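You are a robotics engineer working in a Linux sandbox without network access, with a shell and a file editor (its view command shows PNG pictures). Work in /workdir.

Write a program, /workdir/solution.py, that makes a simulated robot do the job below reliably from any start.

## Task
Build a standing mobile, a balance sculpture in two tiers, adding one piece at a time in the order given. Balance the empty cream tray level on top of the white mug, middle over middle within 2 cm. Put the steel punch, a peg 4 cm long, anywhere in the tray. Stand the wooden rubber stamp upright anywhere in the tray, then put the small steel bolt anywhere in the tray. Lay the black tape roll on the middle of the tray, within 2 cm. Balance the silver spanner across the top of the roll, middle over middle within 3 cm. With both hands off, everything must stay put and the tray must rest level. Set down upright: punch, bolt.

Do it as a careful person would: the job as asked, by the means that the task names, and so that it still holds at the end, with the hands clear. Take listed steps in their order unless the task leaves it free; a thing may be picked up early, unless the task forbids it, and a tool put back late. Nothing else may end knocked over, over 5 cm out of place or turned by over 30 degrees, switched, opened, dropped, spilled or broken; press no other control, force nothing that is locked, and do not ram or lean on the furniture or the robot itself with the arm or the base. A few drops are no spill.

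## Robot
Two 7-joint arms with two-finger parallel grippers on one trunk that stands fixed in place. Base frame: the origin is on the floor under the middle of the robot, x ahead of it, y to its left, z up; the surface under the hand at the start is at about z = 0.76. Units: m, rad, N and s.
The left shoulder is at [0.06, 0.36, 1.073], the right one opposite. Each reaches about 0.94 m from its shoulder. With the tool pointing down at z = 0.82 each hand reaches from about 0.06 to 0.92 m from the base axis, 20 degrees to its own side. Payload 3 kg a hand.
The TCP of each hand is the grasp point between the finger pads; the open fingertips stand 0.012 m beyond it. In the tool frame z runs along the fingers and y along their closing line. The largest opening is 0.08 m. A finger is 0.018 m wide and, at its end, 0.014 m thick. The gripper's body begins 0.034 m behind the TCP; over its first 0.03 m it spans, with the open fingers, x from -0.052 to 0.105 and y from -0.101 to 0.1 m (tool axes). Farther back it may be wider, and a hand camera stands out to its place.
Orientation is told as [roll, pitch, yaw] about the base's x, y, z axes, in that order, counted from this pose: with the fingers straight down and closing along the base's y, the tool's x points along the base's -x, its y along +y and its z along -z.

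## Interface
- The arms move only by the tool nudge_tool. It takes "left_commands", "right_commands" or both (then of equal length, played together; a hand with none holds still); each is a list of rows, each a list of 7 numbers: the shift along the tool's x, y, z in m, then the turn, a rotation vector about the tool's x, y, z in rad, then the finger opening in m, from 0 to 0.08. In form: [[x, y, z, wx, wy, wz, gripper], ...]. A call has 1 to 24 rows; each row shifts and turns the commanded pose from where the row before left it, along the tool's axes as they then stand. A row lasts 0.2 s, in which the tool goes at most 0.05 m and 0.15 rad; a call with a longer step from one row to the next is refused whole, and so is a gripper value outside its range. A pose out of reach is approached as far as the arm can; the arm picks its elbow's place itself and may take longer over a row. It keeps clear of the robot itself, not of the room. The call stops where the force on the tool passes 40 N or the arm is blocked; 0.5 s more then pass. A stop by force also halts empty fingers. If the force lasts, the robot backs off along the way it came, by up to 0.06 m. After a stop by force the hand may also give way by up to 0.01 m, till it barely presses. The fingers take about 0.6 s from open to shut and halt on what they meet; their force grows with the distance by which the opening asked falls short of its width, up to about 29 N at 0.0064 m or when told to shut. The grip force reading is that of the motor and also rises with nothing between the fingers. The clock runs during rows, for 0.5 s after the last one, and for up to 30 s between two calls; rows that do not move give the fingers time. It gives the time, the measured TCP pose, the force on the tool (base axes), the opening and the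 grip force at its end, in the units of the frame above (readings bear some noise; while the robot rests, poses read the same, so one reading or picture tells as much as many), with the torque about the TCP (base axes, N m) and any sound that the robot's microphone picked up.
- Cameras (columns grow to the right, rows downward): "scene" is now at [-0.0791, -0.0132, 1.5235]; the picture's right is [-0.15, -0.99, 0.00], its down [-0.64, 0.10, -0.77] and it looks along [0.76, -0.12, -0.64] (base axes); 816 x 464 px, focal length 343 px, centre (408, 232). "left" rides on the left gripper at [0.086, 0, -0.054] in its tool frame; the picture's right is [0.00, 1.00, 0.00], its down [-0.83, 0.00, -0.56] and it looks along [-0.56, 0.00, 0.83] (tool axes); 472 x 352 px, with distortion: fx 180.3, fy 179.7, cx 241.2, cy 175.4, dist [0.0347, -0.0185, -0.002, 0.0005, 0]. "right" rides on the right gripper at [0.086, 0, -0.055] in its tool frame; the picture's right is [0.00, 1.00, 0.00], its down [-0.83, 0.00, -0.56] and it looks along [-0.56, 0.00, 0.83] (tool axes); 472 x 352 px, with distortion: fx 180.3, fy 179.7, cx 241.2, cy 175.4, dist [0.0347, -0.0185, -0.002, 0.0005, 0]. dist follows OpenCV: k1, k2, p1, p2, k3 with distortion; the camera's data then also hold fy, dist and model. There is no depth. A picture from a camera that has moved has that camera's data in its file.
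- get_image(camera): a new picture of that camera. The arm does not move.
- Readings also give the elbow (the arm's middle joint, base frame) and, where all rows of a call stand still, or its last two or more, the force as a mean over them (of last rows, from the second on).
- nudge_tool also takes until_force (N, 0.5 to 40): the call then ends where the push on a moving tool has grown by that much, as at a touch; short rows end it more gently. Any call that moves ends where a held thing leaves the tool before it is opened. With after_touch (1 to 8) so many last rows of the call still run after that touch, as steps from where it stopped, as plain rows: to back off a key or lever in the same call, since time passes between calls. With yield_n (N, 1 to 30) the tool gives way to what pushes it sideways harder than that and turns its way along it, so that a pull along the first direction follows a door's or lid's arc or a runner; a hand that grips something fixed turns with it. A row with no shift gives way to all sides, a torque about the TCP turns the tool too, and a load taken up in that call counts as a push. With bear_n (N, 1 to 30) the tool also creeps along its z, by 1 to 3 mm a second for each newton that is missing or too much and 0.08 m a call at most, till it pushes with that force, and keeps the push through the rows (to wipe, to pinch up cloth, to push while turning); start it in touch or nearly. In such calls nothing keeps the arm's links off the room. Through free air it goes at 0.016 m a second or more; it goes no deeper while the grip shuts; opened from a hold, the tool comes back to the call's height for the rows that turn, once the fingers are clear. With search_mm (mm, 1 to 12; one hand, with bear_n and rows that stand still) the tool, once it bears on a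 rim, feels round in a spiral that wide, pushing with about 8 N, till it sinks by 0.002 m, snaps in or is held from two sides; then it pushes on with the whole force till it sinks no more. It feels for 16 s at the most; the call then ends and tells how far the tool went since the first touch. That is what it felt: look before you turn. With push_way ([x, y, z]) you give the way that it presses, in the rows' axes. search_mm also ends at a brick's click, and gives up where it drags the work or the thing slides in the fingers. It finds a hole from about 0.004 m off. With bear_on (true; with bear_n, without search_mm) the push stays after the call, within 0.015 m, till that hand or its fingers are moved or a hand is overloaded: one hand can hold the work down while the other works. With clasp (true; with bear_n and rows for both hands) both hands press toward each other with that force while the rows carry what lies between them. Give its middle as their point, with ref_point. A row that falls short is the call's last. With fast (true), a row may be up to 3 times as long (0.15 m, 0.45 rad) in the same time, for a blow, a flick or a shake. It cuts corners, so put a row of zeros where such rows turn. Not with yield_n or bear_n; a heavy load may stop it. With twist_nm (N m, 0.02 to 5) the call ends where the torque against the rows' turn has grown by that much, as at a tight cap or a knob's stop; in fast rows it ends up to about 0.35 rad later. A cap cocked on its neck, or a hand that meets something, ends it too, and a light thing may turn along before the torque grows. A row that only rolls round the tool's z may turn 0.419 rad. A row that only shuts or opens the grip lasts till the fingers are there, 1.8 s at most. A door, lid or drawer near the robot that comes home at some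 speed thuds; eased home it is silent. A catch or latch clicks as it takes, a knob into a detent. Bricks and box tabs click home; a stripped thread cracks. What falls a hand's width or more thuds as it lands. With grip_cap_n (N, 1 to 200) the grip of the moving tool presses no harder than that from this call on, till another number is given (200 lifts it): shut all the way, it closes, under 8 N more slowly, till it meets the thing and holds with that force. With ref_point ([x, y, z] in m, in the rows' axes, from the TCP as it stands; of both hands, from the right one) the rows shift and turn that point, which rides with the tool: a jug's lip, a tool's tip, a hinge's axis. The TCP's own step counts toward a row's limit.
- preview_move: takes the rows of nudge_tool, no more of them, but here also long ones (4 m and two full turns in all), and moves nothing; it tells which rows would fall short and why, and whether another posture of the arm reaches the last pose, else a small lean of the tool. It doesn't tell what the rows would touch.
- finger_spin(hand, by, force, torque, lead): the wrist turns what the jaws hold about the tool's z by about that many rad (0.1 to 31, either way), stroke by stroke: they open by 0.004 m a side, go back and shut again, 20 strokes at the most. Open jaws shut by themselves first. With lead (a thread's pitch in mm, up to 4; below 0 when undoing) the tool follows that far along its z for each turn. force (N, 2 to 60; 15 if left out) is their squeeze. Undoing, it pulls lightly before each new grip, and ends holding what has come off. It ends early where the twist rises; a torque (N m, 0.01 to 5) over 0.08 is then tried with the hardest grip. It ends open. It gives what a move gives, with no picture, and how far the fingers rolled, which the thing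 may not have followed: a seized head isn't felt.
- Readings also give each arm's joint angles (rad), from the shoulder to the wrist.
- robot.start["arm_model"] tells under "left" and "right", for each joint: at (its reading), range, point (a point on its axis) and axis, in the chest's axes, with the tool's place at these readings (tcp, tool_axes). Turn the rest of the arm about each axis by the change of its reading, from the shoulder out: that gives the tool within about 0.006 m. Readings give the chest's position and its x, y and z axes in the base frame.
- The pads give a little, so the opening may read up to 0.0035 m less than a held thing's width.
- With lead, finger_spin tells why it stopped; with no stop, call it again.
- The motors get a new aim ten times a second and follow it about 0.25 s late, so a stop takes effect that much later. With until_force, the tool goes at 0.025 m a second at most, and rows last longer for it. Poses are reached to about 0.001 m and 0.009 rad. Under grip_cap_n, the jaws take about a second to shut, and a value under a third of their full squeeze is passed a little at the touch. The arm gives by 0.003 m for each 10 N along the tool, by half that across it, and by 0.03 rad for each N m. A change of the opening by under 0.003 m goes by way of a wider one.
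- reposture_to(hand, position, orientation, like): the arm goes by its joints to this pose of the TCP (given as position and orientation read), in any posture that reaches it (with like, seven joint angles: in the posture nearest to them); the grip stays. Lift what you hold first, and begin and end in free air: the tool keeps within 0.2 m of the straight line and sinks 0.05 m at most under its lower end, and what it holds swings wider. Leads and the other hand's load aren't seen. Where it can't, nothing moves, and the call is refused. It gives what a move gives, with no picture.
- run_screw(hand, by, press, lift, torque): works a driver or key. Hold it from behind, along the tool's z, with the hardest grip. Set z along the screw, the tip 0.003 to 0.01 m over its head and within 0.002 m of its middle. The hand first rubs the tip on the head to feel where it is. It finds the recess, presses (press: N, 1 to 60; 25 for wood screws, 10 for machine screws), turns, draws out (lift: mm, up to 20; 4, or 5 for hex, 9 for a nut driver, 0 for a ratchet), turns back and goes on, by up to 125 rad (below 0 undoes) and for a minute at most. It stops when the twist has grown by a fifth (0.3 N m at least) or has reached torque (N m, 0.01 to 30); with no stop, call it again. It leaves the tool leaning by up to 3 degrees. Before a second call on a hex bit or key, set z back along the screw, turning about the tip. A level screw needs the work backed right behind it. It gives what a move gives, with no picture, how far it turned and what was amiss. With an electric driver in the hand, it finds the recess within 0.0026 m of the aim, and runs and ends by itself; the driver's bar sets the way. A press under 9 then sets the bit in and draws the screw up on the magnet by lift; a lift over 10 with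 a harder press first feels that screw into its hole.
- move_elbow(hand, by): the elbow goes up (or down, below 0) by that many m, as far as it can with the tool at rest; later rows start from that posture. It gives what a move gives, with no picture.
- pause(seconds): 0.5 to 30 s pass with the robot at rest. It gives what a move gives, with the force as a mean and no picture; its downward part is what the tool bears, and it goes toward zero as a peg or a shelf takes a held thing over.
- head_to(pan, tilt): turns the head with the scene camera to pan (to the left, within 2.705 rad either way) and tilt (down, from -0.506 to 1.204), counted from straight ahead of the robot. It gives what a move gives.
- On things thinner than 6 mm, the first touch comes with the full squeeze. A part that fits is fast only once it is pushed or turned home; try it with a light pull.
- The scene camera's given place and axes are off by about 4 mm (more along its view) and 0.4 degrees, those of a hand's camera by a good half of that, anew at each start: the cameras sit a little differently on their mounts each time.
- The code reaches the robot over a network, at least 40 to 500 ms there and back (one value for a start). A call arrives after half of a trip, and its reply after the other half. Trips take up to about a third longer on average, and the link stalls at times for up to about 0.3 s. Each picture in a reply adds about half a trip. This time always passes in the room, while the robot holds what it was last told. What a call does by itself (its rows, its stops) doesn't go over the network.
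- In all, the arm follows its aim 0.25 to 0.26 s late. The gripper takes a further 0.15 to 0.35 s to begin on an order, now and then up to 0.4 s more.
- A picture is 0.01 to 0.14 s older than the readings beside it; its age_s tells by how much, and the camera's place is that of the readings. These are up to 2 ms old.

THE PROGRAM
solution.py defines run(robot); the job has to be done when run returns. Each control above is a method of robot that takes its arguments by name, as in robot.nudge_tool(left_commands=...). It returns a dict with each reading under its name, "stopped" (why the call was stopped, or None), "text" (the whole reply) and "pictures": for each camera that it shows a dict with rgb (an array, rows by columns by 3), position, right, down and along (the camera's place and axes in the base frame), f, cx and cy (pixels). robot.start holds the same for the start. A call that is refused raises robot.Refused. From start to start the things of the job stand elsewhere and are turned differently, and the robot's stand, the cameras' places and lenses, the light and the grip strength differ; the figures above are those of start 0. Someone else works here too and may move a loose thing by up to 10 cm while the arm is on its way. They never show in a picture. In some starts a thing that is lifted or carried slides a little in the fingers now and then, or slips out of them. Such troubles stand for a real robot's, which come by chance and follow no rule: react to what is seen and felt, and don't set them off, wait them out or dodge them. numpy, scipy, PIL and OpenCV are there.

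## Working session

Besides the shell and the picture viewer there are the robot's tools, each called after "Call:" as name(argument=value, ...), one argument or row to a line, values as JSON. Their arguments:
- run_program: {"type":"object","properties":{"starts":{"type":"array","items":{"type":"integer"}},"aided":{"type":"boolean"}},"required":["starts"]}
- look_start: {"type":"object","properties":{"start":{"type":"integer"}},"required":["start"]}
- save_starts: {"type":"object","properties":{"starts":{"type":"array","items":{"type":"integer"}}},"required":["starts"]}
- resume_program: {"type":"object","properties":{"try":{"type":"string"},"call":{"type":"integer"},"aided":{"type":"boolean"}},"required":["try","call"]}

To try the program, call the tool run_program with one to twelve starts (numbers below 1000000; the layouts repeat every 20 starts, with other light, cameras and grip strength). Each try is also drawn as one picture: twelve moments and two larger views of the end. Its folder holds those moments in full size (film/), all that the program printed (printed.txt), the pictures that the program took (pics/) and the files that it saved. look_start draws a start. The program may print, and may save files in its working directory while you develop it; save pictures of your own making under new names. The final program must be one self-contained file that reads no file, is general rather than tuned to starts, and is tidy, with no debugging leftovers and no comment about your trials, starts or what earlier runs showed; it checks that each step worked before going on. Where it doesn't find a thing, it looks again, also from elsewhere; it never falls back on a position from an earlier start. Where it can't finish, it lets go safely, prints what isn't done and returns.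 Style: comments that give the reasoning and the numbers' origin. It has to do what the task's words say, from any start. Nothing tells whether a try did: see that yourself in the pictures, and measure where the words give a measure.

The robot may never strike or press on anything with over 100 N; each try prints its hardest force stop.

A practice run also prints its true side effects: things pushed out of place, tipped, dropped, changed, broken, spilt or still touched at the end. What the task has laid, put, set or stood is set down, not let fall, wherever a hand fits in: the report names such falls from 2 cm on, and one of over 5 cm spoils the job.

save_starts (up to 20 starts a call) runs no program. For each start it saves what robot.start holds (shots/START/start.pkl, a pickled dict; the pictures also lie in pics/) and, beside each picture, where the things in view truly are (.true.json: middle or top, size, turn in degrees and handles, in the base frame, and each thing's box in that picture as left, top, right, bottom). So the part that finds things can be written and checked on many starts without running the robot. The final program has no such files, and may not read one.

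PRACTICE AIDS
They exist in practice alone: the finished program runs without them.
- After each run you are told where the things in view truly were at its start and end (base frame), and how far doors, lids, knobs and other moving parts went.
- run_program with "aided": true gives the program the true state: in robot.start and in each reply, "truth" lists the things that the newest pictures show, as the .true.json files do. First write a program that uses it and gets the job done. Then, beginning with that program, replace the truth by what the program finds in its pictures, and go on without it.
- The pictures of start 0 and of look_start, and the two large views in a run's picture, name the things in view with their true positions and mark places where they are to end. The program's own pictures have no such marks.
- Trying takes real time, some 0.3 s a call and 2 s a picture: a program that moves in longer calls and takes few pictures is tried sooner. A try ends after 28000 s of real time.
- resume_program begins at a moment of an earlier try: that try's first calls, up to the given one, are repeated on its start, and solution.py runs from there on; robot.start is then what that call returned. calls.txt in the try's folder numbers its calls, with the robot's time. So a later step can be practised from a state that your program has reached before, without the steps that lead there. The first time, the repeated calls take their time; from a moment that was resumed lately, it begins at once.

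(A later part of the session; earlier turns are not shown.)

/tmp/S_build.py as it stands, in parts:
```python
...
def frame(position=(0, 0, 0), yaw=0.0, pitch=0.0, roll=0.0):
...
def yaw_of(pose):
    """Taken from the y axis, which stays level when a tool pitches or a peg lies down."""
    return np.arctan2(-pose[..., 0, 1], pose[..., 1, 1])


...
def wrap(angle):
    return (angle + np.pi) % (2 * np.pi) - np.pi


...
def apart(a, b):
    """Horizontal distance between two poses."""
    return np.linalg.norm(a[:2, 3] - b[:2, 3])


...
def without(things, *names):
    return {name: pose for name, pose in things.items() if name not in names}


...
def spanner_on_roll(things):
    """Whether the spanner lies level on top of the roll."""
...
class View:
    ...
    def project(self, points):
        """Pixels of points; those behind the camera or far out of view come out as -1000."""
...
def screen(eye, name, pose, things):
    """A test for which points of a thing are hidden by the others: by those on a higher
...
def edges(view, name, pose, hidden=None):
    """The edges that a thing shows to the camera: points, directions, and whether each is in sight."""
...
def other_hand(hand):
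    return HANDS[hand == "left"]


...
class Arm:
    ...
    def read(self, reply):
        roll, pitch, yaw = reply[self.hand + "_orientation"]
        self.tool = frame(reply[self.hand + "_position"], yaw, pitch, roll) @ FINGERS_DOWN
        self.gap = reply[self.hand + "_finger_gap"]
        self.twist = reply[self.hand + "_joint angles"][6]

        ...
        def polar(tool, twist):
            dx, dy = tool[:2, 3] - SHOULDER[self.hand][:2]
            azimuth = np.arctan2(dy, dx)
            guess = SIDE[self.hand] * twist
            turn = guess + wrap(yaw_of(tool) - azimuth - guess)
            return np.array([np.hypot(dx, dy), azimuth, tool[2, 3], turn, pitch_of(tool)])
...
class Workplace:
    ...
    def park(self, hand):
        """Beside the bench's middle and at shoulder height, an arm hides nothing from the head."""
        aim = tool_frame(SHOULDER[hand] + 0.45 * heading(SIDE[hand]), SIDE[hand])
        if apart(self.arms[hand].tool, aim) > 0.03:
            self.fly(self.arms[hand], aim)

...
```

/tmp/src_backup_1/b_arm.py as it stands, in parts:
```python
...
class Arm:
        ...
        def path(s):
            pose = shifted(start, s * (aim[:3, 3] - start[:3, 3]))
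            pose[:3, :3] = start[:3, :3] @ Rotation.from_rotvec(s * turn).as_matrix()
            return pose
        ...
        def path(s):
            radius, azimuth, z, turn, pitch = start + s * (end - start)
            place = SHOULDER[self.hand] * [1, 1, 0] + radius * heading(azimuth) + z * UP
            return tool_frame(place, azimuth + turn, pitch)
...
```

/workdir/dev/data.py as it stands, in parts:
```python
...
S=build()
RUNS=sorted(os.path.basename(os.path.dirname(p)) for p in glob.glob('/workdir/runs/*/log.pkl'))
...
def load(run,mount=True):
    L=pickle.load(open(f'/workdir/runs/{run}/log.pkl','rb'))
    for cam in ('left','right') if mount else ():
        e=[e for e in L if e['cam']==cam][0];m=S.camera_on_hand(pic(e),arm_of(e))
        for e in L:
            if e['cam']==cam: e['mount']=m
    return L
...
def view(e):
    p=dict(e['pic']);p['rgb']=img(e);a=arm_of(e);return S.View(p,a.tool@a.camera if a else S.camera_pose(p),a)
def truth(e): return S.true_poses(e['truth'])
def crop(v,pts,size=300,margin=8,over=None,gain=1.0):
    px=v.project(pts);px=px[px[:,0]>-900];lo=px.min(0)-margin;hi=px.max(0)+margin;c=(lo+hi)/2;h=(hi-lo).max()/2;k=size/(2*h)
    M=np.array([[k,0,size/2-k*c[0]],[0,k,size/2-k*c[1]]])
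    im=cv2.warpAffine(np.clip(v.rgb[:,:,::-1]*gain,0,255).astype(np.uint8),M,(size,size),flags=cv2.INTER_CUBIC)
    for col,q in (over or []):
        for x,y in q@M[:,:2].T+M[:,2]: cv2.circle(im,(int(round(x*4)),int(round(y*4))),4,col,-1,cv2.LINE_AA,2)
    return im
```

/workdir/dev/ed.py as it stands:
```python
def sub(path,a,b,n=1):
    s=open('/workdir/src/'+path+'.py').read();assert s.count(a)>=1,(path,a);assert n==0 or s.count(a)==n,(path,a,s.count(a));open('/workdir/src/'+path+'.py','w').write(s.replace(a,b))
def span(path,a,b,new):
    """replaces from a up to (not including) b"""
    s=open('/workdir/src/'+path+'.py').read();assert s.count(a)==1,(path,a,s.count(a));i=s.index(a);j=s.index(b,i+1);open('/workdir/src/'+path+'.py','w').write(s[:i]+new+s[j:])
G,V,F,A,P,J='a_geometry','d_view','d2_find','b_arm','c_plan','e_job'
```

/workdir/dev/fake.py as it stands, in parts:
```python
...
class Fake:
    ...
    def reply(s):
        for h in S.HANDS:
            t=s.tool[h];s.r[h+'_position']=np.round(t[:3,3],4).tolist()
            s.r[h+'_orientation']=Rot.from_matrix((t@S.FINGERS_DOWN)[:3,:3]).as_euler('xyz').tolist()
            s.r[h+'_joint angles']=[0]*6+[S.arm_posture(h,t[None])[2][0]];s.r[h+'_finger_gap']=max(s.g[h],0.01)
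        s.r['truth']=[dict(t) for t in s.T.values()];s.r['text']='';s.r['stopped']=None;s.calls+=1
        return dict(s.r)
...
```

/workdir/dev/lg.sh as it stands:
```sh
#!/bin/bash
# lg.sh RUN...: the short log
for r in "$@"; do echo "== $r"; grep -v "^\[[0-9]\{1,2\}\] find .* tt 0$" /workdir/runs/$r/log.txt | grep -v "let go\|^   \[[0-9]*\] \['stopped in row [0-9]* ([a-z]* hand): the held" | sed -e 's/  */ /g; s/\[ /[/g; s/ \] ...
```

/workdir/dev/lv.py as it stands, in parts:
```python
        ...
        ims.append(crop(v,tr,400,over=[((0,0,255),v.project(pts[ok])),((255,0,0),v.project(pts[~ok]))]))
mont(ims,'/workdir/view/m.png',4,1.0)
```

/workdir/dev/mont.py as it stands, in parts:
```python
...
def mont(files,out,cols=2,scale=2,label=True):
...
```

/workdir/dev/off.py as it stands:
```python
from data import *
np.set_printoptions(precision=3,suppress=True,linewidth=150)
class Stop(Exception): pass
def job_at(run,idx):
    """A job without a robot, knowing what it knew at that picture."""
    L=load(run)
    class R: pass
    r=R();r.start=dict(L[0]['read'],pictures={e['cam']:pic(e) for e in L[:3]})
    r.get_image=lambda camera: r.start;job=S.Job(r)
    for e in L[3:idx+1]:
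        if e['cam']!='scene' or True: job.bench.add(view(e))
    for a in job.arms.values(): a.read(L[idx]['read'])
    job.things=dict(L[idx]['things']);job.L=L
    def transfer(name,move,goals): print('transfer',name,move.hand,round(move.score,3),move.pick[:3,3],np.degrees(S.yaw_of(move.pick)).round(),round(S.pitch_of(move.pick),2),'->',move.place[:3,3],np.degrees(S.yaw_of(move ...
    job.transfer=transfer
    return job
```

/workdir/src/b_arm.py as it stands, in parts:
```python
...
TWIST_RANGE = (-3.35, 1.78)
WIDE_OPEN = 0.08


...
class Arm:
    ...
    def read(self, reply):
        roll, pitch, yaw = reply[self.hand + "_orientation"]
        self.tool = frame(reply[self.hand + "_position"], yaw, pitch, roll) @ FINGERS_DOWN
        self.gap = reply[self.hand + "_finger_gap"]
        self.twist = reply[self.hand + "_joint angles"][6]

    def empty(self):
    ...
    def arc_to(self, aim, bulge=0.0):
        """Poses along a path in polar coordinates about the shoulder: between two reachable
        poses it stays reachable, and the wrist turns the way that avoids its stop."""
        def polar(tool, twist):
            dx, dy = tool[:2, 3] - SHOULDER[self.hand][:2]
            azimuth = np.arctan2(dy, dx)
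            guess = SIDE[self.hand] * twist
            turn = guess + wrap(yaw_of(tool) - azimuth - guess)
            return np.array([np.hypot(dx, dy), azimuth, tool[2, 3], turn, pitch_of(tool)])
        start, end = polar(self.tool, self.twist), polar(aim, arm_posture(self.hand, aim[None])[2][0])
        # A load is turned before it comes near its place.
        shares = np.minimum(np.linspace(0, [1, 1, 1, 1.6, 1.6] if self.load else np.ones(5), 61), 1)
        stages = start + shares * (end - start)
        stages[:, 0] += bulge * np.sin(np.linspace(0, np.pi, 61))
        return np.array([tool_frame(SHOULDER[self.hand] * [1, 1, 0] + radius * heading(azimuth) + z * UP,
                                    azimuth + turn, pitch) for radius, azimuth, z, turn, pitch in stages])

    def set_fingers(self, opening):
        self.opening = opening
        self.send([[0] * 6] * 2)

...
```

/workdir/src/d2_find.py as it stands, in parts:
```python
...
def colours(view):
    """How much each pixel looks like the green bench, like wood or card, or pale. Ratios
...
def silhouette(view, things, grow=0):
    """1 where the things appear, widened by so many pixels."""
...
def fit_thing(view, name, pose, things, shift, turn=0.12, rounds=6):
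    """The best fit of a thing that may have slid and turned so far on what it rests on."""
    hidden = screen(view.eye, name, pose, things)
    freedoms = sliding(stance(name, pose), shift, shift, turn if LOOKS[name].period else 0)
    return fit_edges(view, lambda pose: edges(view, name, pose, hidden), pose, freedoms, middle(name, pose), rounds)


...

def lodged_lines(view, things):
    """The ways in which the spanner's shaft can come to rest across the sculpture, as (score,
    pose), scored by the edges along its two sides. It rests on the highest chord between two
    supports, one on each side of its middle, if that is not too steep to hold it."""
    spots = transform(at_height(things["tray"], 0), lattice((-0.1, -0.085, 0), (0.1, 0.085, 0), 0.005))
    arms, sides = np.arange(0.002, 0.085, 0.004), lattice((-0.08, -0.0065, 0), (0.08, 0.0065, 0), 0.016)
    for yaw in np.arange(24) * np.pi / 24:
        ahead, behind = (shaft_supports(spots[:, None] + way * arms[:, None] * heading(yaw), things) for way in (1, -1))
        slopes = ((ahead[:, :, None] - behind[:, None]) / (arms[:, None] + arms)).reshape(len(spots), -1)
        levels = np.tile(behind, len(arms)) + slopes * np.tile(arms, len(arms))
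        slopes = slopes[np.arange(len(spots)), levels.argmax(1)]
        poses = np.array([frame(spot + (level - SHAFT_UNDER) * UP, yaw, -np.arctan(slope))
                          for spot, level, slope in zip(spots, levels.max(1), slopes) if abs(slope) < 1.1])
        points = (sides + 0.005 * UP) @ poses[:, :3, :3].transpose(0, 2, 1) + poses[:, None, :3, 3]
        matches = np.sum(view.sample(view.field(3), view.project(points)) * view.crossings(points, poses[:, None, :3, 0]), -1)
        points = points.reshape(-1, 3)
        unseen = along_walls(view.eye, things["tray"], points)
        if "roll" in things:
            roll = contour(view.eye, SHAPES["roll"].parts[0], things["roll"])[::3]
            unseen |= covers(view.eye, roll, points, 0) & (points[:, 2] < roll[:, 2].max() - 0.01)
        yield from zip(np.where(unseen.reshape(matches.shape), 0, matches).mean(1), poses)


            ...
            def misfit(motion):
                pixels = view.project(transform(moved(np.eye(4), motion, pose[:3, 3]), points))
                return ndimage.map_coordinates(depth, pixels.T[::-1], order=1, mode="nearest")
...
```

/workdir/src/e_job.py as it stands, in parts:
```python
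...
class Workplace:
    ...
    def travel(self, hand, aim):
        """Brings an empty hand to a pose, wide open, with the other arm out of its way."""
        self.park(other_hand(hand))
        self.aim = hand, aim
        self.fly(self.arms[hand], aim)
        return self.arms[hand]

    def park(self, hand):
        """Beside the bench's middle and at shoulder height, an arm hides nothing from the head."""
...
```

Call:
run_program(
  starts=[40,42,45,46,47,50],
  aided=true,
)

```text
start 40: the program ran to its end; ended at 543 s after 232 calls; force stops 0; side effects: none; picture: runs/017_start40/film.png
truly, at the start (base frame, m): sample tray middle [0.605, -0.278, 0.772], turned 90.0 degrees; mug middle [0.655, 0.006, 0.807], turned 63.0 degrees; spare punch middle [0.61, 0.329, 0.78], turned 40.0 degrees; sample tray top [0.605, -0.278, 0.764], turned 90.0 degrees; rubber stamp middle [0.635, 0.277, 0.795], turned 139.0 degrees; cover bolt middle [0.553, -0.096, 0.773], turned 37.0 degrees; duct tape middle [0.833, 0.154, 0.784], turned -178.0 degrees; spanner middle [0.503, 0.381, 0.764], turned 90.0 degrees; mouse shell middle [0.909, 0.308, 0.782], turned 62.0 degrees
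truly, at the end (base frame, m): sample tray middle [0.65, -0.012, 0.867], turned 60.0 degrees; mug middle [0.655, 0.006, 0.807], turned 63.0 degrees; spare punch middle [0.579, 0.029, 0.879], turned 55.0 degrees; sample tray top [0.65, -0.012, 0.859], turned 60.0 degrees; rubber stamp middle [0.72, -0.055, 0.894], turned -121.0 degrees; cover bolt middle [0.625, 0.066, 0.872], turned 22.0 degrees; duct tape middle [0.65, -0.012, 0.883], turned -120.0 degrees; spanner middle [0.503, 0.381, 0.764], turned 90.0 degrees
CRASH Traceback (most recent call last):
LEFT ['spanner'] cpu 81 troubles 0

start 42: the program ran to its end; ended at 405 s after 194 calls; force stops 0; side effects: none; picture: runs/017_start42/film.png
truly, at the start (base frame, m): sample tray middle [0.537, -0.407, 0.772], turned 90.0 degrees; mug middle [0.603, -0.02, 0.807], turned -69.0 degrees; spare punch middle [0.556, 0.187, 0.78], turned 13.0 degrees; sample tray top [0.537, -0.407, 0.764], turned 90.0 degrees; rubber stamp middle [0.548, 0.322, 0.795], turned 174.0 degrees; cover bolt middle [0.515, -0.143, 0.773], turned -22.0 degrees; duct tape middle [0.833, 0.205, 0.784], turned 90.0 degrees; spanner middle [0.591, 0.441, 0.764], turned 90.0 degrees; mouse shell middle [0.84, -0.361, 0.774], turned -17.0 degrees; button insert middle [0.946, -0.303, 0.798], turned 172.0 degrees; button insert middle [0.956, -0.254, 0.78], turned 133.0 degrees; button insert middle [0.948, -0.288, 0.773], turned -106.0 degrees; button insert middle [0.958, -0.324, 0.787], turned -24.0 degrees; button insert middle [0.951, -0.226, 0.768], turned -2.0 degrees; button insert middle [0.959, -0.258, 0.775], turned 56.0 degrees; button insert middle [0.95, -0.326, 0.769], turned 54.0 degrees
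truly, at the end (base frame, m): sample tray middle [0.599, -0.004, 0.867], turned 75.0 degrees; mug middle [0.603, -0.02, 0.807], turned -69.0 degrees; spare punch middle [0.676, -0.023, 0.879], turned 88.0 degrees; sample tray top [0.599, -0.004, 0.859], turned 75.0 degrees; rubber stamp middle [0.519, 0.023, 0.894], turned -105.0 degrees; duct tape middle [0.6, -0.004, 0.883], turned 180.0 degrees; spanner middle [0.591, 0.441, 0.764], turned 90.0 degrees; sponge middle [0.58, -0.9, 0.776]
truly, parts that move: tally counter key slides from 0 (shut) to 7 (open) mm: -0 at the start, -0 to -0 on the way, -0 at the end; tally counter zeroing knob turns from 0 (shut) to 36000 (open) degrees: 0 at the start, 0 to 0 on the way, 0 at the end
CRASH Traceback (most recent call last):
LEFT ['spanner'] cpu 77 troubles 0

start 45: the program ran to its end; ended at 346 s after 157 calls; force stops 0; side effects: none; picture: runs/017_start45/film.png
truly, at the start (base frame, m): sample tray middle [0.601, -0.386, 0.772], turned 90.0 degrees; mug middle [0.597, 0.026, 0.807], turned 35.0 degrees; spare punch middle [0.462, 0.237, 0.78], turned -173.0 degrees; sample tray top [0.601, -0.386, 0.764], turned 90.0 degrees; rubber stamp middle [0.595, 0.257, 0.795], turned 165.0 degrees; cover bolt middle [0.482, 0.288, 0.773], turned -93.0 degrees; duct tape middle [0.713, 0.167, 0.784], turned -1.0 degrees; spanner middle [0.547, 0.382, 0.764], turned 90.0 degrees
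truly, at the end (base frame, m): sample tray middle [0.584, 0.016, 0.867], turned 75.0 degrees; spare punch middle [0.66, -0.004, 0.879], turned -113.0 degrees; sample tray top [0.584, 0.016, 0.859], turned 75.0 degrees; rubber stamp middle [0.503, 0.038, 0.894], turned -105.0 degrees; duct tape middle [0.583, 0.016, 0.883], turned 120.0 degrees; spanner middle [0.547, 0.382, 0.764], turned 90.0 degrees; sponge middle [0.58, -0.9, 0.776]
truly, parts that move: tally counter key slides from 0 (shut) to 7 (open) mm: -0 at the start, -0 to -0 on the way, -0 at the end; tally counter zeroing knob turns from 0 (shut) to 36000 (open) degrees: 0 at the start, 0 to 0 on the way, 0 at the end
CRASH Traceback (most recent call last):
LEFT ['spanner'] cpu 71 troubles 0

start 46: the program ran to its end; ended at 543 s after 265 calls; force stops 0; side effects: none; picture: runs/017_start46/film.png
truly, at the start (base frame, m): sample tray middle [0.644, -0.313, 0.772], turned 90.0 degrees; mug middle [0.564, -0.078, 0.807], turned -155.0 degrees; spare punch middle [0.46, 0.247, 0.78], turned 27.0 degrees; sample tray top [0.644, -0.313, 0.764], turned 90.0 degrees; rubber stamp middle [0.519, 0.065, 0.795], turned 82.0 degrees; cover bolt middle [0.457, -0.048, 0.773], turned -59.0 degrees; duct tape middle [0.725, 0.171, 0.784], turned 93.0 degrees; spanner middle [0.56, 0.352, 0.764], turned 90.0 degrees
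truly, at the end (base frame, m): sample tray middle [0.58, -0.071, 0.867], turned 75.0 degrees; spare punch middle [0.502, -0.049, 0.879], turned 26.0 degrees; sample tray top [0.58, -0.071, 0.859], turned 75.0 degrees; rubber stamp middle [0.661, -0.092, 0.894], turned 74.0 degrees; cover bolt middle [0.537, -0.002, 0.872], turned -59.0 degrees; duct tape middle [0.58, -0.073, 0.883], turned 151.0 degrees; spanner middle [0.56, 0.352, 0.764], turned 90.0 degrees; degreaser spray trigger middle [0.586, -1.01, 0.94], turned to -0.0 degrees (shut 0.0, open 20.0); sponge middle [0.58, -0.85, 0.776]; degreaser spray middle [0.58, -0.98, 0.872], turned 100.0 degrees
truly, parts that move: tally counter key slides from 0 (shut) to 7 (open) mm: -0 at the start, -0 to -0 on the way, -0 at the end; tally counter zeroing knob turns from 0 (shut) to 36000 (open) degrees: 0 at the start, 0 to 0 on the way, 0 at the end; degreaser spray trigger turns from 0 (shut) to 20 (open) degrees: -0 at the start, -0 to -0 on the way, -0 at the end
CRASH Traceback (most recent call last):
LEFT ['spanner'] cpu 96 troubles 2

start 47: the program ran to its end; ended at 989 s after 451 calls; force stops 0; side effects: none; picture: runs/017_start47/film.png
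truly, at the start (base frame, m): sample tray middle [0.529, -0.411, 0.772], turned 90.0 degrees; mug middle [0.66, -0.178, 0.807], turned 121.0 degrees; spare punch middle [0.607, 0.171, 0.78], turned 98.0 degrees; sample tray top [0.529, -0.411, 0.764], turned 90.0 degrees; rubber stamp middle [0.672, 0.256, 0.795], turned -38.0 degrees; cover bolt middle [0.576, -0.023, 0.773], turned 147.0 degrees; duct tape middle [0.887, 0.23, 0.786], turned 89.0 degrees; spanner middle [0.511, 0.421, 0.764], turned 90.0 degrees; mouse shell middle [0.84, -0.311, 0.774], turned -17.0 degrees; mouse shell middle [0.909, 0.408, 0.782], turned 62.0 degrees
truly, at the end (base frame, m): sample tray middle [0.668, -0.192, 0.867], turned -89.0 degrees; mug middle [0.66, -0.178, 0.807], turned 121.0 degrees; spare punch middle [0.587, -0.195, 0.879], turned 68.0 degrees; sample tray top [0.668, -0.192, 0.859], turned -89.0 degrees; rubber stamp middle [0.538, 0.172, 0.795], turned -45.0 degrees; cover bolt middle [0.576, -0.023, 0.773], turned 147.0 degrees; duct tape middle [0.887, 0.23, 0.786], turned 89.0 degrees; spanner middle [0.511, 0.421, 0.764], turned 90.0 degrees; degreaser spray trigger middle [0.586, -1.01, 0.94], turned to -0.0 degrees (shut 0.0, open 20.0); sponge middle [0.58, -0.85, 0.776]; degreaser spray middle [0.58, -0.98, 0.872], turned 100.0 degrees
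truly, parts that move: tally counter key slides from 0 (shut) to 7 (open) mm: -0 at the start, -0 to -0 on the way, -0 at the end; tally counter zeroing knob turns from 0 (shut) to 36000 (open) degrees: 0 at the start, 0 to 0 on the way, 0 at the end; degreaser spray trigger turns from 0 (shut) to 20 (open) degrees: -0 at the start, -0 to -0 on the way, -0 at the end
LEFT ['stamp', 'bolt', 'roll', 'spanner'] cpu 187 troubles 56

start 50: the program ran to its end; ended at 145 s after 50 calls; force stops 0; side effects: none; picture: runs/017_start50/film.png
truly, at the start (base frame, m): sample tray middle [0.626, -0.38, 0.772], turned 90.0 degrees; mug middle [0.706, -0.161, 0.807], turned -83.0 degrees; spare punch middle [0.606, -0.098, 0.78], turned 136.0 degrees; sample tray top [0.626, -0.38, 0.764], turned 90.0 degrees; rubber stamp middle [0.673, 0.2, 0.795], turned 16.0 degrees; cover bolt middle [0.513, 0.089, 0.773], turned 52.0 degrees; duct tape middle [0.808, 0.093, 0.784], turned -93.0 degrees; spanner middle [0.703, 0.063, 0.764], turned 90.0 degrees
truly, at the end (base frame, m): sample tray middle [0.626, -0.38, 0.772], turned 90.0 degrees; mug middle [0.706, -0.161, 0.807], turned -83.0 degrees; spare punch middle [0.598, 0.052, 0.78], turned 106.0 degrees; sample tray top [0.626, -0.38, 0.764], turned 90.0 degrees; rubber stamp middle [0.673, 0.2, 0.795], turned 16.0 degrees; cover bolt middle [0.513, 0.089, 0.773], turned 52.0 degrees; duct tape middle [0.808, 0.093, 0.784], turned -93.0 degrees; spanner middle [0.703, 0.063, 0.764], turned 90.0 degrees
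CRASH Traceback (most recent call last):
LEFT ['tray', 'punch', 'stamp', 'bolt', 'roll', 'spanner'] cpu 58 troubles 0
```

```bash
cd /workdir; for r in 40 50; do grep -A40 CRASH runs/017_start$r/log.txt | tail -9 | cut -c1-170; done; W=140 dev/lg.sh 017_start47 | tail -n +8 | head -30;  W=140 dev/lg.sh 017_start46 | grep -B2 -A3 '^!' | head -30
```

```text
  File "solution.py", line 1391, in space
    return Space(neighbours(things, *leaving_out), self.bench, self.mishaps, least)
                 ~~~~~~~~~~^^^^^^^^^^^^^^^^^^^^^^
  File "solution.py", line 282, in neighbours
    return without(things, *taken, *["roll"] * ("spanner" in taken and spanner_on_roll(things)))
                                    ~~~~~~~~~^~~~~~~~~~~~~~~~~~~~~~~~~~~~~~~~~~~~~~~~~~~~~~~~~~
TypeError: can't multiply sequence by non-int of type 'numpy.bool'

LEFT ['spanner'] cpu 81
  File "solution.py", line 1391, in space
    return Space(neighbours(things, *leaving_out), self.bench, self.mishaps, least)
                 ~~~~~~~~~~^^^^^^^^^^^^^^^^^^^^^^
  File "solution.py", line 282, in neighbours
    return without(things, *taken, *["roll"] * ("spanner" in taken and spanner_on_roll(things)))
                                    ~~~~~~~~~^~~~~~~~~~~~~~~~~~~~~~~~~~~~~~~~~~~~~~~~~~~~~~~~~~
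TypeError: can't multiply sequence by non-int of type 'numpy.bool'

LEFT ['tray', 'punch', 'stamp', 'bolt', 'roll', 'spanner'] cpu 58
[28] find bolt pics 15-15 at [0.577 -0.023 0.76] tilt 0 | err [1 0 0] tt 0
[31] take tray right 0.032 pick [0.529 -0.317 0.779] yaw -180 -> [0.67 -0.286 0.874] yaw -0
! what should carry the tray isn't as it was.
 [50] pic 22 hand at [0.669 -0.286 0.91]
[50] put_down tray
[60] set_down tray pics 25-25 at [0.629 -0.459 0.76] tilt 0 | err [0 1 0] tt 0 unsure {'mug'}
[62] find mug pics 26-26 at [0.669 -0.193 0.76] tilt 0 | err [0 1 0] tt 0
[64] take tray right 0.034 pick [0.629 -0.552 0.779] yaw 0 -> [0.669 -0.286 0.874] yaw -0
[87] set_down tray pics 34-34 at [0.668 -0.192 0.855] tilt 0 | err [0 0 0] tt 0
[87] take punch right 0.024 pick [0.608 0.171 0.788] yaw 30 -> [0.748 -0.191 0.887] yaw -0
! the right hand fell short of its aim.
 [88] pic 34 hand at [0.664 0.02 0.928]
[95] find bolt pics 35-36 at [0.576 -0.023 0.76] tilt 0 | err [0 0 0] tt 0
[95] take punch right 0.024 pick [0.608 0.171 0.788] yaw 60 -> [0.748 -0.191 0.887] yaw -0
! the right hand fell short of its aim.
 [97] pic 36 hand at [0.598 0.06 0.887]
! the right hand fell short of its aim.
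 [98] pic 36 hand at [0.598 0.06 0.888]
! the right hand fell short of its aim.
 [99] pic 36 hand at [0.598 0.06 0.888]
! the right hand fell short of its aim.
 [100] pic 36 hand at [0.598 0.06 0.886]
! the right hand fell short of its aim.
 [101] pic 36 hand at [0.599 0.063 0.887]
! the right hand fell short of its aim.
 [102] pic 36 hand at [0.601 0.062 0.887]
! the right hand fell short of its aim.
 [103] pic 36 hand at [0.601 0.063 0.887]
! the right hand fell short of its aim.
 [104] pic 36 hand at [0.601 0.064 0.887]
[192] set_down bolt pics 56-56 at [0.536 -0.002 0.859] tilt 0 | err [-1 0 0] tt 0
[192] take roll left 0.026 pick [0.714 0.126 0.794] yaw 165 -> [0.547 -0.104 0.893] yaw 135
! the roll slipped out of the hand.
 [208] pic 60 hand at [0.604 0.046 0.933]
[210] find tray pics 61-61 at [0.58 -0.072 0.855] tilt 0 | err [0 -1 0] tt 0
[213] find roll pics 62-62 at [0.67 0.126 0.76] tilt 0 | err [0 -1 0] tt 0
--
[224] find bolt pics 66-67 at [0.537 -0.002 0.859] tilt 0 | err [0 0 0] tt 0
[224] take roll right 0.026 pick [0.629 0.15 0.794] yaw 60 -> [0.546 -0.106 0.893] yaw 135
! the roll slipped out of the hand.
 [240] pic 71 hand at [0.629 0.151 0.88]
[242] find roll pics 72-72 at [0.67 0.128 0.76] tilt 0 | err [0 1 0] tt 0
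[242] take roll right 0.027 pick [0.628 0.152 0.794] yaw 60 -> [0.546 -0.106 0.893] yaw 135
```

```bash
cd /workdir/dev; export OMP_NUM_THREADS=1; python - <<'E'
from off import *
L=load('017_start47',False)
for i in (16,17,20,22,23,25,26,27,29,31,33,34,35,36,37,38,39,40):
    if i>=len(L): break
    r=L[i]['read'];print(i,L[i]['n'],L[i]['tag'][:22],np.array(r['right_position']),round(np.degrees(r['right_orientation'][2])),np.array(r['right_joint angles']).round(2),np.array(r['right_elbow']).round(2),np.array(r['left_position']).round(2))
print([j['range'] for j in L[0]['read']['arm_model']['right']['joints']] if 'joints' in L[0]['read']['arm_model']['right'] else L[0]['read']['arm_model']['right'].keys())
E
grep -v "fell short" ../runs/017_start47/log.txt | tail -n +32 | grep -v "hand at" | cut -c1-150 | head -20
```

```text
16 31 head_view glance [ 0.305 -0.74   1.074] -57 [-0.45 -0.34 -0.52  2.38 -0.19  1.06  0.14] [ 0.01 -0.38  1.39] [0.3  0.74 1.07]
17 34 sight:tray take [ 0.53  -0.318  0.929] 180 [ 0.39  0.   -0.3   2.48  0.01  0.65 -3.06] [ 0.14 -0.35  1.39] [0.3  0.74 1.07]
20 43 check_hold carry [ 0.527 -0.318  0.804] 180 [ 0.35  0.33 -0.22  2.49  0.22  0.34 -3.21] [ 0.23 -0.32  1.35] [0.3  0.74 1.07]
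22 49 check_mug carry [ 0.669 -0.286  0.91 ] 0 [ 0.84  0.54 -0.78  1.95  0.5   0.86 -0.2 ] [ 0.24 -0.24  1.32] [0.49 0.08 0.98]
23 51 check_hold carry [ 0.669 -0.286  0.91 ] 0 [ 0.84  0.54 -0.78  1.95  0.5   0.86 -0.2 ] [ 0.24 -0.24  1.32] [0.3  0.74 1.07]
25 60 set_down:tray put_down [ 0.631 -0.552  0.931] 0 [ 0.48  0.49 -0.86  1.98  0.48  0.88 -0.64] [ 0.26 -0.33  1.32] [0.3  0.74 1.07]
26 62 close_view:mug find [ 0.677 -0.204  0.939] 0 [ 0.93  0.55 -0.77  1.84  0.46  0.95 -0.04] [ 0.23 -0.22  1.31] [0.3  0.74 1.07]
27 64 head_view glance [ 0.301 -0.739  1.072] -57 [ 0.14 -0.61 -1.02  2.36 -0.55  1.19  0.44] [-0.07 -0.45  1.36] [0.3  0.74 1.07]
29 70 sight:tray take [ 0.629 -0.552  0.812] 0 [ 1.97 -0.83 -2.26  1.96 -0.9   0.81  0.23] [ 0.22 -0.58  1.25] [0.3  0.74 1.07]
31 75 check_hold carry [ 0.629 -0.553  0.804] 1 [ 1.98 -0.85 -2.27  1.95 -0.93  0.81  0.24] [ 0.23 -0.58  1.24] [0.3  0.74 1.07]
33 79 check_mug carry [ 0.671 -0.286  0.911] 0 [ 2.32 -0.71 -2.09  1.92 -0.76  0.97  0.6 ] [ 0.27 -0.49  1.29] [0.49 0.08 0.98]
34 87 set_down:tray add [ 0.669 -0.285  1.026] 0 [ 2.2  -0.58 -1.9   1.85 -0.6   1.16  0.5 ] [ 0.24 -0.47  1.32] [0.3  0.74 1.07]
35 91 close_view:bolt find [ 0.577 -0.022  0.88 ] 60 [ 2.59 -1.44 -1.62  1.86 -1.45  1.48  0.25] [ 0.37 -0.45  1.11] [0.3  0.74 1.07]
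36 95 close_view:bolt confir [ 0.577 -0.024  0.888] -60 [ 2.86 -0.7  -2.2   1.92 -0.72  0.91  2.07] [ 0.31 -0.36  1.28] [0.3  0.74 1.07]
37 112 close_view:punch find [ 0.303 -0.739  1.075] -58 [ 0.65 -1.4  -1.12  2.27 -1.14  1.8   0.87] [-0.14 -0.6   1.16] [0.61 0.17 0.88]
38 115 close_view:punch confi [ 0.303 -0.739  1.075] -58 [ 0.65 -1.4  -1.12  2.27 -1.14  1.8   0.87] [-0.14 -0.6   1.16] [0.61 0.17 0.82]
39 118 close_view:bolt find [ 0.303 -0.739  1.075] -58 [ 0.65 -1.4  -1.12  2.27 -1.14  1.8   0.87] [-0.14 -0.6   1.16] [ 0.58 -0.02  0.88]
40 122 close_view:bolt confir [ 0.303 -0.739  1.075] -58 [ 0.65 -1.4  -1.12  2.27 -1.14  1.8   0.87] [-0.14 -0.6   1.16] [ 0.58 -0.02  0.88]
dict_keys(['at', 'range', 'point', 'axis', 'slides', 'tcp', 'tool_axes'])
[115] find punch pics 37-38 at [0.608 0.17  0.76 ] tilt 0 | err [ 1. -1.  0.] true tilt 0
[122] find bolt pics 39-40 at [ 0.576 -0.022  0.76 ] tilt 0 | err [0. 1. 0.] true tilt 0
[122] take punch right score 0.023 pick [0.608 0.17  0.788] yaw -165 pitch 0.00 -> [ 0.748 -0.191  0.887] yaw -0 pitch 0.00
[133] find bolt pics 41-42 at [ 0.577 -0.023  0.76 ] tilt 0 | err [ 1. -0.  0.] true tilt 0
[133] take punch left score 0.019 pick [0.608 0.17  0.788] yaw 30 pitch 0.00 -> [ 0.588 -0.193  0.887] yaw -0 pitch 0.00
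   let go, 0.1 mm over plan, gap 0.0094
[156] set_down punch pics 49-49 at [ 0.589 -0.194  0.859] tilt 0 | err [2. 1. 0.] true tilt 0
[156] take stamp left score 0.032 pick [0.673 0.256 0.815] yaw -37 pitch 0.00 -> [0.57  0.2   0.815] yaw -45 pitch 0.00
   let go, 0.6 mm over plan, gap 0.0235
[175] set_down stamp pics 55-55 at [0.572 0.203 0.76 ] tilt 0 | err [ 1. -1.  0.] true tilt 0
[175] take stamp right score 0.032 pick [0.572 0.203 0.815] yaw 44 pitch 0.00 -> [ 0.75  -0.191  0.914] yaw 1 pitch 0.00
[185] find bolt pics 56-57 at [ 0.577 -0.023  0.76 ] tilt 0 | err [ 1. -0.  0.] true tilt 0
[185] take stamp right score 0.031 pick [0.572 0.203 0.815] yaw 74 pitch 0.00 -> [ 0.75  -0.191  0.914] yaw 31 pitch 0.00
[193] find bolt pics 58-59 at [ 0.576 -0.023  0.76 ] tilt 0 | err [0. 0. 0.] true tilt 0
[193] take stamp right score 0.030 pick [0.572 0.203 0.815] yaw 104 pitch 0.00 -> [ 0.75  -0.191  0.914] yaw 61 pitch 0.00
[201] find bolt pics 60-61 at [ 0.577 -0.023  0.76 ] tilt 0 | err [ 1. -0.  0.] true tilt 0
[201] take stamp right score 0.030 pick [0.572 0.203 0.815] yaw 134 pitch 0.00 -> [ 0.75  -0.191  0.914] yaw 91 pitch 0.00
[209] find bolt pics 62-63 at [ 0.577 -0.023  0.76 ] tilt 0 | err [1. 0. 0.] true tilt 0
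[209] take stamp right score 0.030 pick [0.572 0.203 0.815] yaw 14 pitch 0.00 -> [ 0.75  -0.191  0.914] yaw -29 pitch 0.00
[216] find bolt pics 64-65 at [ 0.576 -0.022  0.76 ] tilt 0 | err [0. 1. 0.] true tilt 0
```

```bash
cd /workdir/dev; export OMP_NUM_THREADS=1; python - <<'E'
from off import *
for run in RUNS:
    L=load(run,False);o=[]
    for h in S.HANDS:
        J=np.array([e['read'][h+'_joint angles'] for e in L]);o.append('%s j1 %.1f %.1f j3 %.1f %.1f j5 %.1f'%(h[0],J[:,0].min(),J[:,0].max(),J[:,2].min(),J[:,2].max(),abs(J[:,4]).max()))
    J=np.array([e['read'][h+'_joint angles'] for e in L for h in S.HANDS])
    if abs(J[:,2]).max()>1.2 or abs(J[:,0]).max()>1.5: print(run,len(L),' | '.join(o))
m=L[0]['read']['arm_model'];print(len(RUNS));print(np.array(m['right']['range']).T,np.array(m['left']['range']).T)
for h in S.HANDS: print(np.array(m[h]['at']),np.array(m[h]['axis']).round(2).tolist(),np.array(m[h]['point']).round(3).tolist())
for h in S.HANDS: print([np.array(e['read'][h+'_joint angles']).round(2).tolist() for e in L if 'survey' in e['tag'] and e['cam']=='scene'])
E
```

```text
006_start27 81 l j1 -0.6 0.7 j3 -0.5 0.3 j5 0.3 | r j1 -1.6 0.6 j3 -0.5 1.0 j5 0.9
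009_start0 69 l j1 -0.5 1.4 j3 -1.4 0.2 j5 1.4 | r j1 -0.8 0.5 j3 -0.5 0.6 j5 0.5
010_start18 64 l j1 -0.5 0.8 j3 -0.7 0.2 j5 0.3 | r j1 -1.4 0.5 j3 -0.5 1.7 j5 0.8
012_start3 241 l j1 -0.6 1.9 j3 -2.3 0.5 j5 1.4 | r j1 -0.8 1.1 j3 -0.7 0.6 j5 1.1
012_start4 219 l j1 -2.2 0.4 j3 -0.4 1.6 j5 1.5 | r j1 -0.8 0.9 j3 -0.6 0.7 j5 0.6
013_start4 127 l j1 -0.6 0.8 j3 -0.7 0.4 j5 1.4 | r j1 -0.9 1.6 j3 -1.1 1.0 j5 0.7
014_start56 25 l j1 -0.3 0.8 j3 -0.7 0.1 j5 0.3 | r j1 -1.6 -0.1 j3 -0.0 1.2 j5 0.6
015_start56 84 l j1 -0.3 0.9 j3 -0.7 0.3 j5 0.3 | r j1 -1.8 0.3 j3 -0.9 1.3 j5 1.0
015_start76 96 l j1 -0.2 1.0 j3 -0.8 0.3 j5 0.5 | r j1 -1.7 0.0 j3 -0.4 1.2 j5 1.0
017_start47 121 l j1 -1.1 0.8 j3 -0.6 0.7 j5 0.9 | r j1 -0.5 2.9 j3 -2.3 0.2 j5 1.7
53
[[-2.862 -1.728 -2.862  0.105 -2.862 -0.576 -3.648]
 [ 2.862  1.728  2.862  3.037  2.862  3.124  2.077]] [[-2.862 -1.728 -2.862  0.105 -2.862 -0.576 -3.648]
 [ 2.862  1.728  2.862  3.037  2.862  3.124  2.077]]
[ 0.243 -0.067  0.088  2.154  0.007  1.054  0.328] [[0.0, 0.0, -1.0], [0.24, 0.97, 0.0], [0.06, -0.02, -1.0], [0.32, 0.95, 0.01], [-0.82, 0.28, 0.49], [0.32, 0.95, 0.0], [0.0, -0.0, 1.0]] [[0.06, 0.36, 0.0], [0.06, 0.36, 0.0], [0.04, 0.365, 0.315], [0.117, 0.338, 0.321], [0.472, 0.217, 0.203], [0.472, 0.217, 0.203], [0.555, 0.189, 0.096]]
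[ 0.18  -0.143  0.101  2.137  0.016  1.147  0.274] [[0.0, 0.0, 1.0], [-0.18, 0.98, 0.0], [-0.14, -0.03, 0.99], [-0.28, 0.96, -0.01], [0.88, 0.25, -0.41], [-0.27, 0.96, 0.0], [0.0, 0.0, -1.0]] [[0.06, -0.36, 0.0], [0.06, -0.36, 0.0], [0.016, -0.368, 0.313], [0.094, -0.345, 0.324], [0.463, -0.24, 0.242], [0.463, -0.24, 0.242], [0.548, -0.216, 0.135]]
[[-0.44, -0.34, -0.53, 2.38, -0.19, 1.07, 0.15]]
[[-0.46, -0.34, -0.51, 2.38, -0.18, 1.06, 0.14]]
```

```bash
cd /workdir/dev; cat > /tmp/e5.py <<'E'
import sys;sys.path.insert(0,'/workdir/dev')
from ed import *
sub(G,'''    return without(things, *taken, *["roll"] * ("spanner" in taken and spanner_on_roll(things)))
''','''    ground = ["roll"] if "spanner" in taken and spanner_on_roll(things) else []
    return without(things, *taken, *ground)
''')
sub(A,'''WIDE_OPEN = 0.08
''','''# The joints of a parked arm with its elbow up; the left arm's count the other way round.
PARKED = (-0.45, -0.34, -0.52, 2.38, -0.19, 1.06, 0.14)
WIDE_OPEN = 0.08
''')
sub(A,'''        self.twist = reply[self.hand + "_joint angles"][6]
''','''        self.joints = reply[self.hand + "_joint angles"]
''')
sub(A,'polar(self.tool, self.twist)','polar(self.tool, self.joints[6])')
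sub(A,'''    def set_fingers(self''','''    def unwind(self):
        """As the arm swings its elbow, its first and third joints wind up against each other,
        till one meets its stop. This takes them back, and needs the room of the parking place."""
        if abs(self.joints[2] - PARKED[2]) > 0.4:
            try:
                self.read(self.robot.reposture_to(hand=self.hand, position=self.tool[:3, 3].tolist(), like=list(PARKED),
                                                  orientation=[0.0, 0.0, float(yaw_of(self.tool))]))
            except self.robot.Refused as refusal:
                print(f"The {self.hand} arm keeps its posture: {refusal}")

    def set_fingers(self''')
sub(J,'''        self.park(other_hand(hand))
        self.aim = hand, aim
''','''        self.park(other_hand(hand))
        if abs(self.arms[hand].joints[2]) > 1.4:        # half way to its stop
            self.park(hand)
        self.aim = hand, aim
''')
sub(J,'''            self.fly(self.arms[hand], aim)

    def fly(''','''            self.fly(self.arms[hand], aim)
            self.arms[hand].unwind()

    def fly(''')
E
python /tmp/e5.py; export OMP_NUM_THREADS=1; python - <<'E'
from off import *
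ims=[]
for run in RUNS:
    if run<'015': continue
    L=load(run)
    for i,e in enumerate(L):
        if e['tag'].startswith('check_mug'):
            v=view(e);T=e['things'];f=S.fit_thing(v,'mug',T['mug'],T,0.012);t=truth(e).get('mug')
            print(run,i,round(f.score,2),round(f.seen,2),t and np.round((t[0]-T['mug'])[:2,3]*1000))
            if f.score<0.5:
                p,d,ok=S.edges(v,'mug',T['mug'],S.screen(v.eye,'mug',T['mug'],T));ims.append(crop(v,p,300,30,over=[((0,0,255),v.project(p[ok])),((255,0,0),v.project(p[~ok]))]))
mont(ims,'/workdir/view/m.png',5,1.0)
E
```

```text
015_start41 37 0.64 0.2 [-0. -1.]
015_start51 22 0.43 0.28 [-9. 52.]
015_start51 49 0.71 0.23 [-1. -1.]
015_start56 37 0.77 0.2 [3. 3.]
015_start76 34 0.23 0.21 [68. 57.]
015_start76 46 0.66 0.29 [-0.  1.]
016_start40 28 0.38 0.74 [-1. -1.]
016_start42 28 0.66 0.65 [-1.  0.]
016_start45 27 0.48 0.69 [-1. -1.]
016_start46 34 0.45 0.71 [ 1. -3.]
016_start47 22 0.42 0.64 [-0. -1.]
016_start50 28 0.51 0.63 [-0.  1.]
017_start40 28 0.44 0.67 [-0. -1.]
017_start42 28 0.68 0.63 [-1.  0.]
017_start45 22 0.49 0.68 [-1. -1.]
017_start46 34 0.49 0.73 [1. 0.]
017_start47 22 0.33 0.76 [ 0. -1.]
017_start47 33 0.38 0.7 [ 0. -1.]
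```

View /workdir/view/m.png

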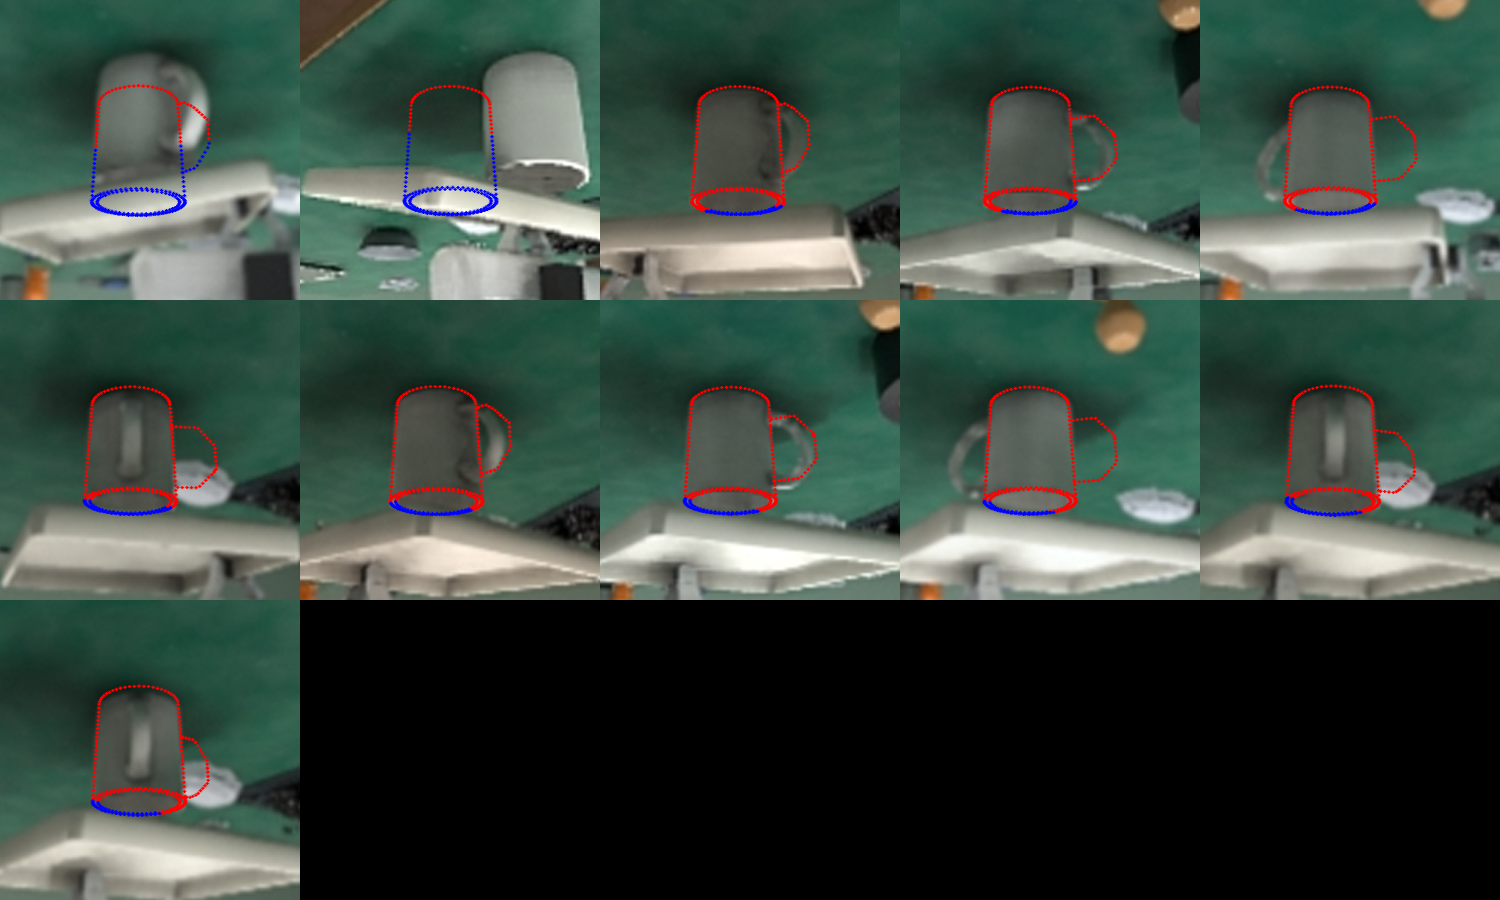

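```bash
cd /workdir/dev; cat > /tmp/e6.py <<'E'
import sys;sys.path.insert(0,'/workdir/dev')
from ed import *
sub(F,'''def lodged_lines(''','''def with_handle(view, mug):
    """The mug, turned so that it covers most of what is pale. Its edges alone would rather have the
    handle out of sight, where it can't misfit."""
    def cover(pose):
        return np.sum(silhouette(view, {"mug": pose}) * (view.open - view.colours["bench"] - 0.5 * view.open))
    return max((mug @ frame(yaw=yaw) for yaw in np.arange(48) * np.pi / 24), key=cover)


def lodged_lines(''')
E
python /tmp/e6.py; export OMP_NUM_THREADS=1; cat > mg.py <<'E'
from off import *
ims=[]
def var(v,mug,col):
    return max((mug@S.frame(yaw=y) for y in np.arange(48)*np.pi/24),key=lambda p:np.sum(S.silhouette(v,{'mug':p})*col))
for run in RUNS:
    L=load(run)
    for i,e in enumerate(L[:-1]):
        if e['tag'].startswith('close_view:mug'):
            v=view(e);t=truth(e).get('mug');m=L[i+1]['things'].get('mug')
            if not t or m is None or S.apart(m,t[0])>0.01: continue
            err=lambda p:round(np.degrees(S.wrap(S.yaw_of(p)-S.yaw_of(t[0]))))
            a=var(v,m,v.colours['pale']-0.5*v.open);b=var(v,m,0.5*v.open-v.colours['bench'])
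            print(run[2:],err(m),err(a),err(b),end=' | ')
            if abs(err(a))>20 and len(ims)<10:
                p,d,ok=S.edges(v,'mug',t[0]);ims.append(crop(v,p,250,30,over=[((0,0,255),v.project(p[ok]))]))
if ims: mont(ims,'/workdir/view/m.png',5,1.0)
E
python mg.py
```

```text
4_start44 2 2 2 | 4_start44 -8 0 0 | 4_start44 -1 -1 -1 | 4_start48 -1 -121 -121 | 4_start48 29 37 37 | 4_start48 1 1 1 | 4_start51 -95 2 2 | 4_start51 -4 -4 -4 | 4_start51 -155 -5 -5 | 4_start51 -4 -161 -161 | 4_start51 -3 -3 -3 | 4_start51 -4 -4 -4 | 5_start41 -1 -1 -1 | 5_start41 -72 -4 -4 | 5_start41 -170 -5 -5 | 5_start51 -4 -4 -4 | 5_start51 0 7 7 | 5_start51 0 0 0 | 5_start56 0 0 0 | 5_start56 44 6 6 | 5_start56 1 1 1 | 5_start76 -1 -1 -1 | 5_start76 34 4 4 | 6_start40 -1 -1 -1 | 6_start42 1 1 1 | 6_start45 0 0 0 | 6_start46 -172 0 0 | 6_start47 -93 -3 -3 | 6_start50 2 2 2 | 7_start40 -4 -4 -4 | 7_start42 1 1 1 | 7_start45 0 0 0 | 7_start46 -175 -3 -3 | 7_start47 -105 0 0 | 7_start47 -123 -3 -3 | 7_start50 2 2 2 | 
```

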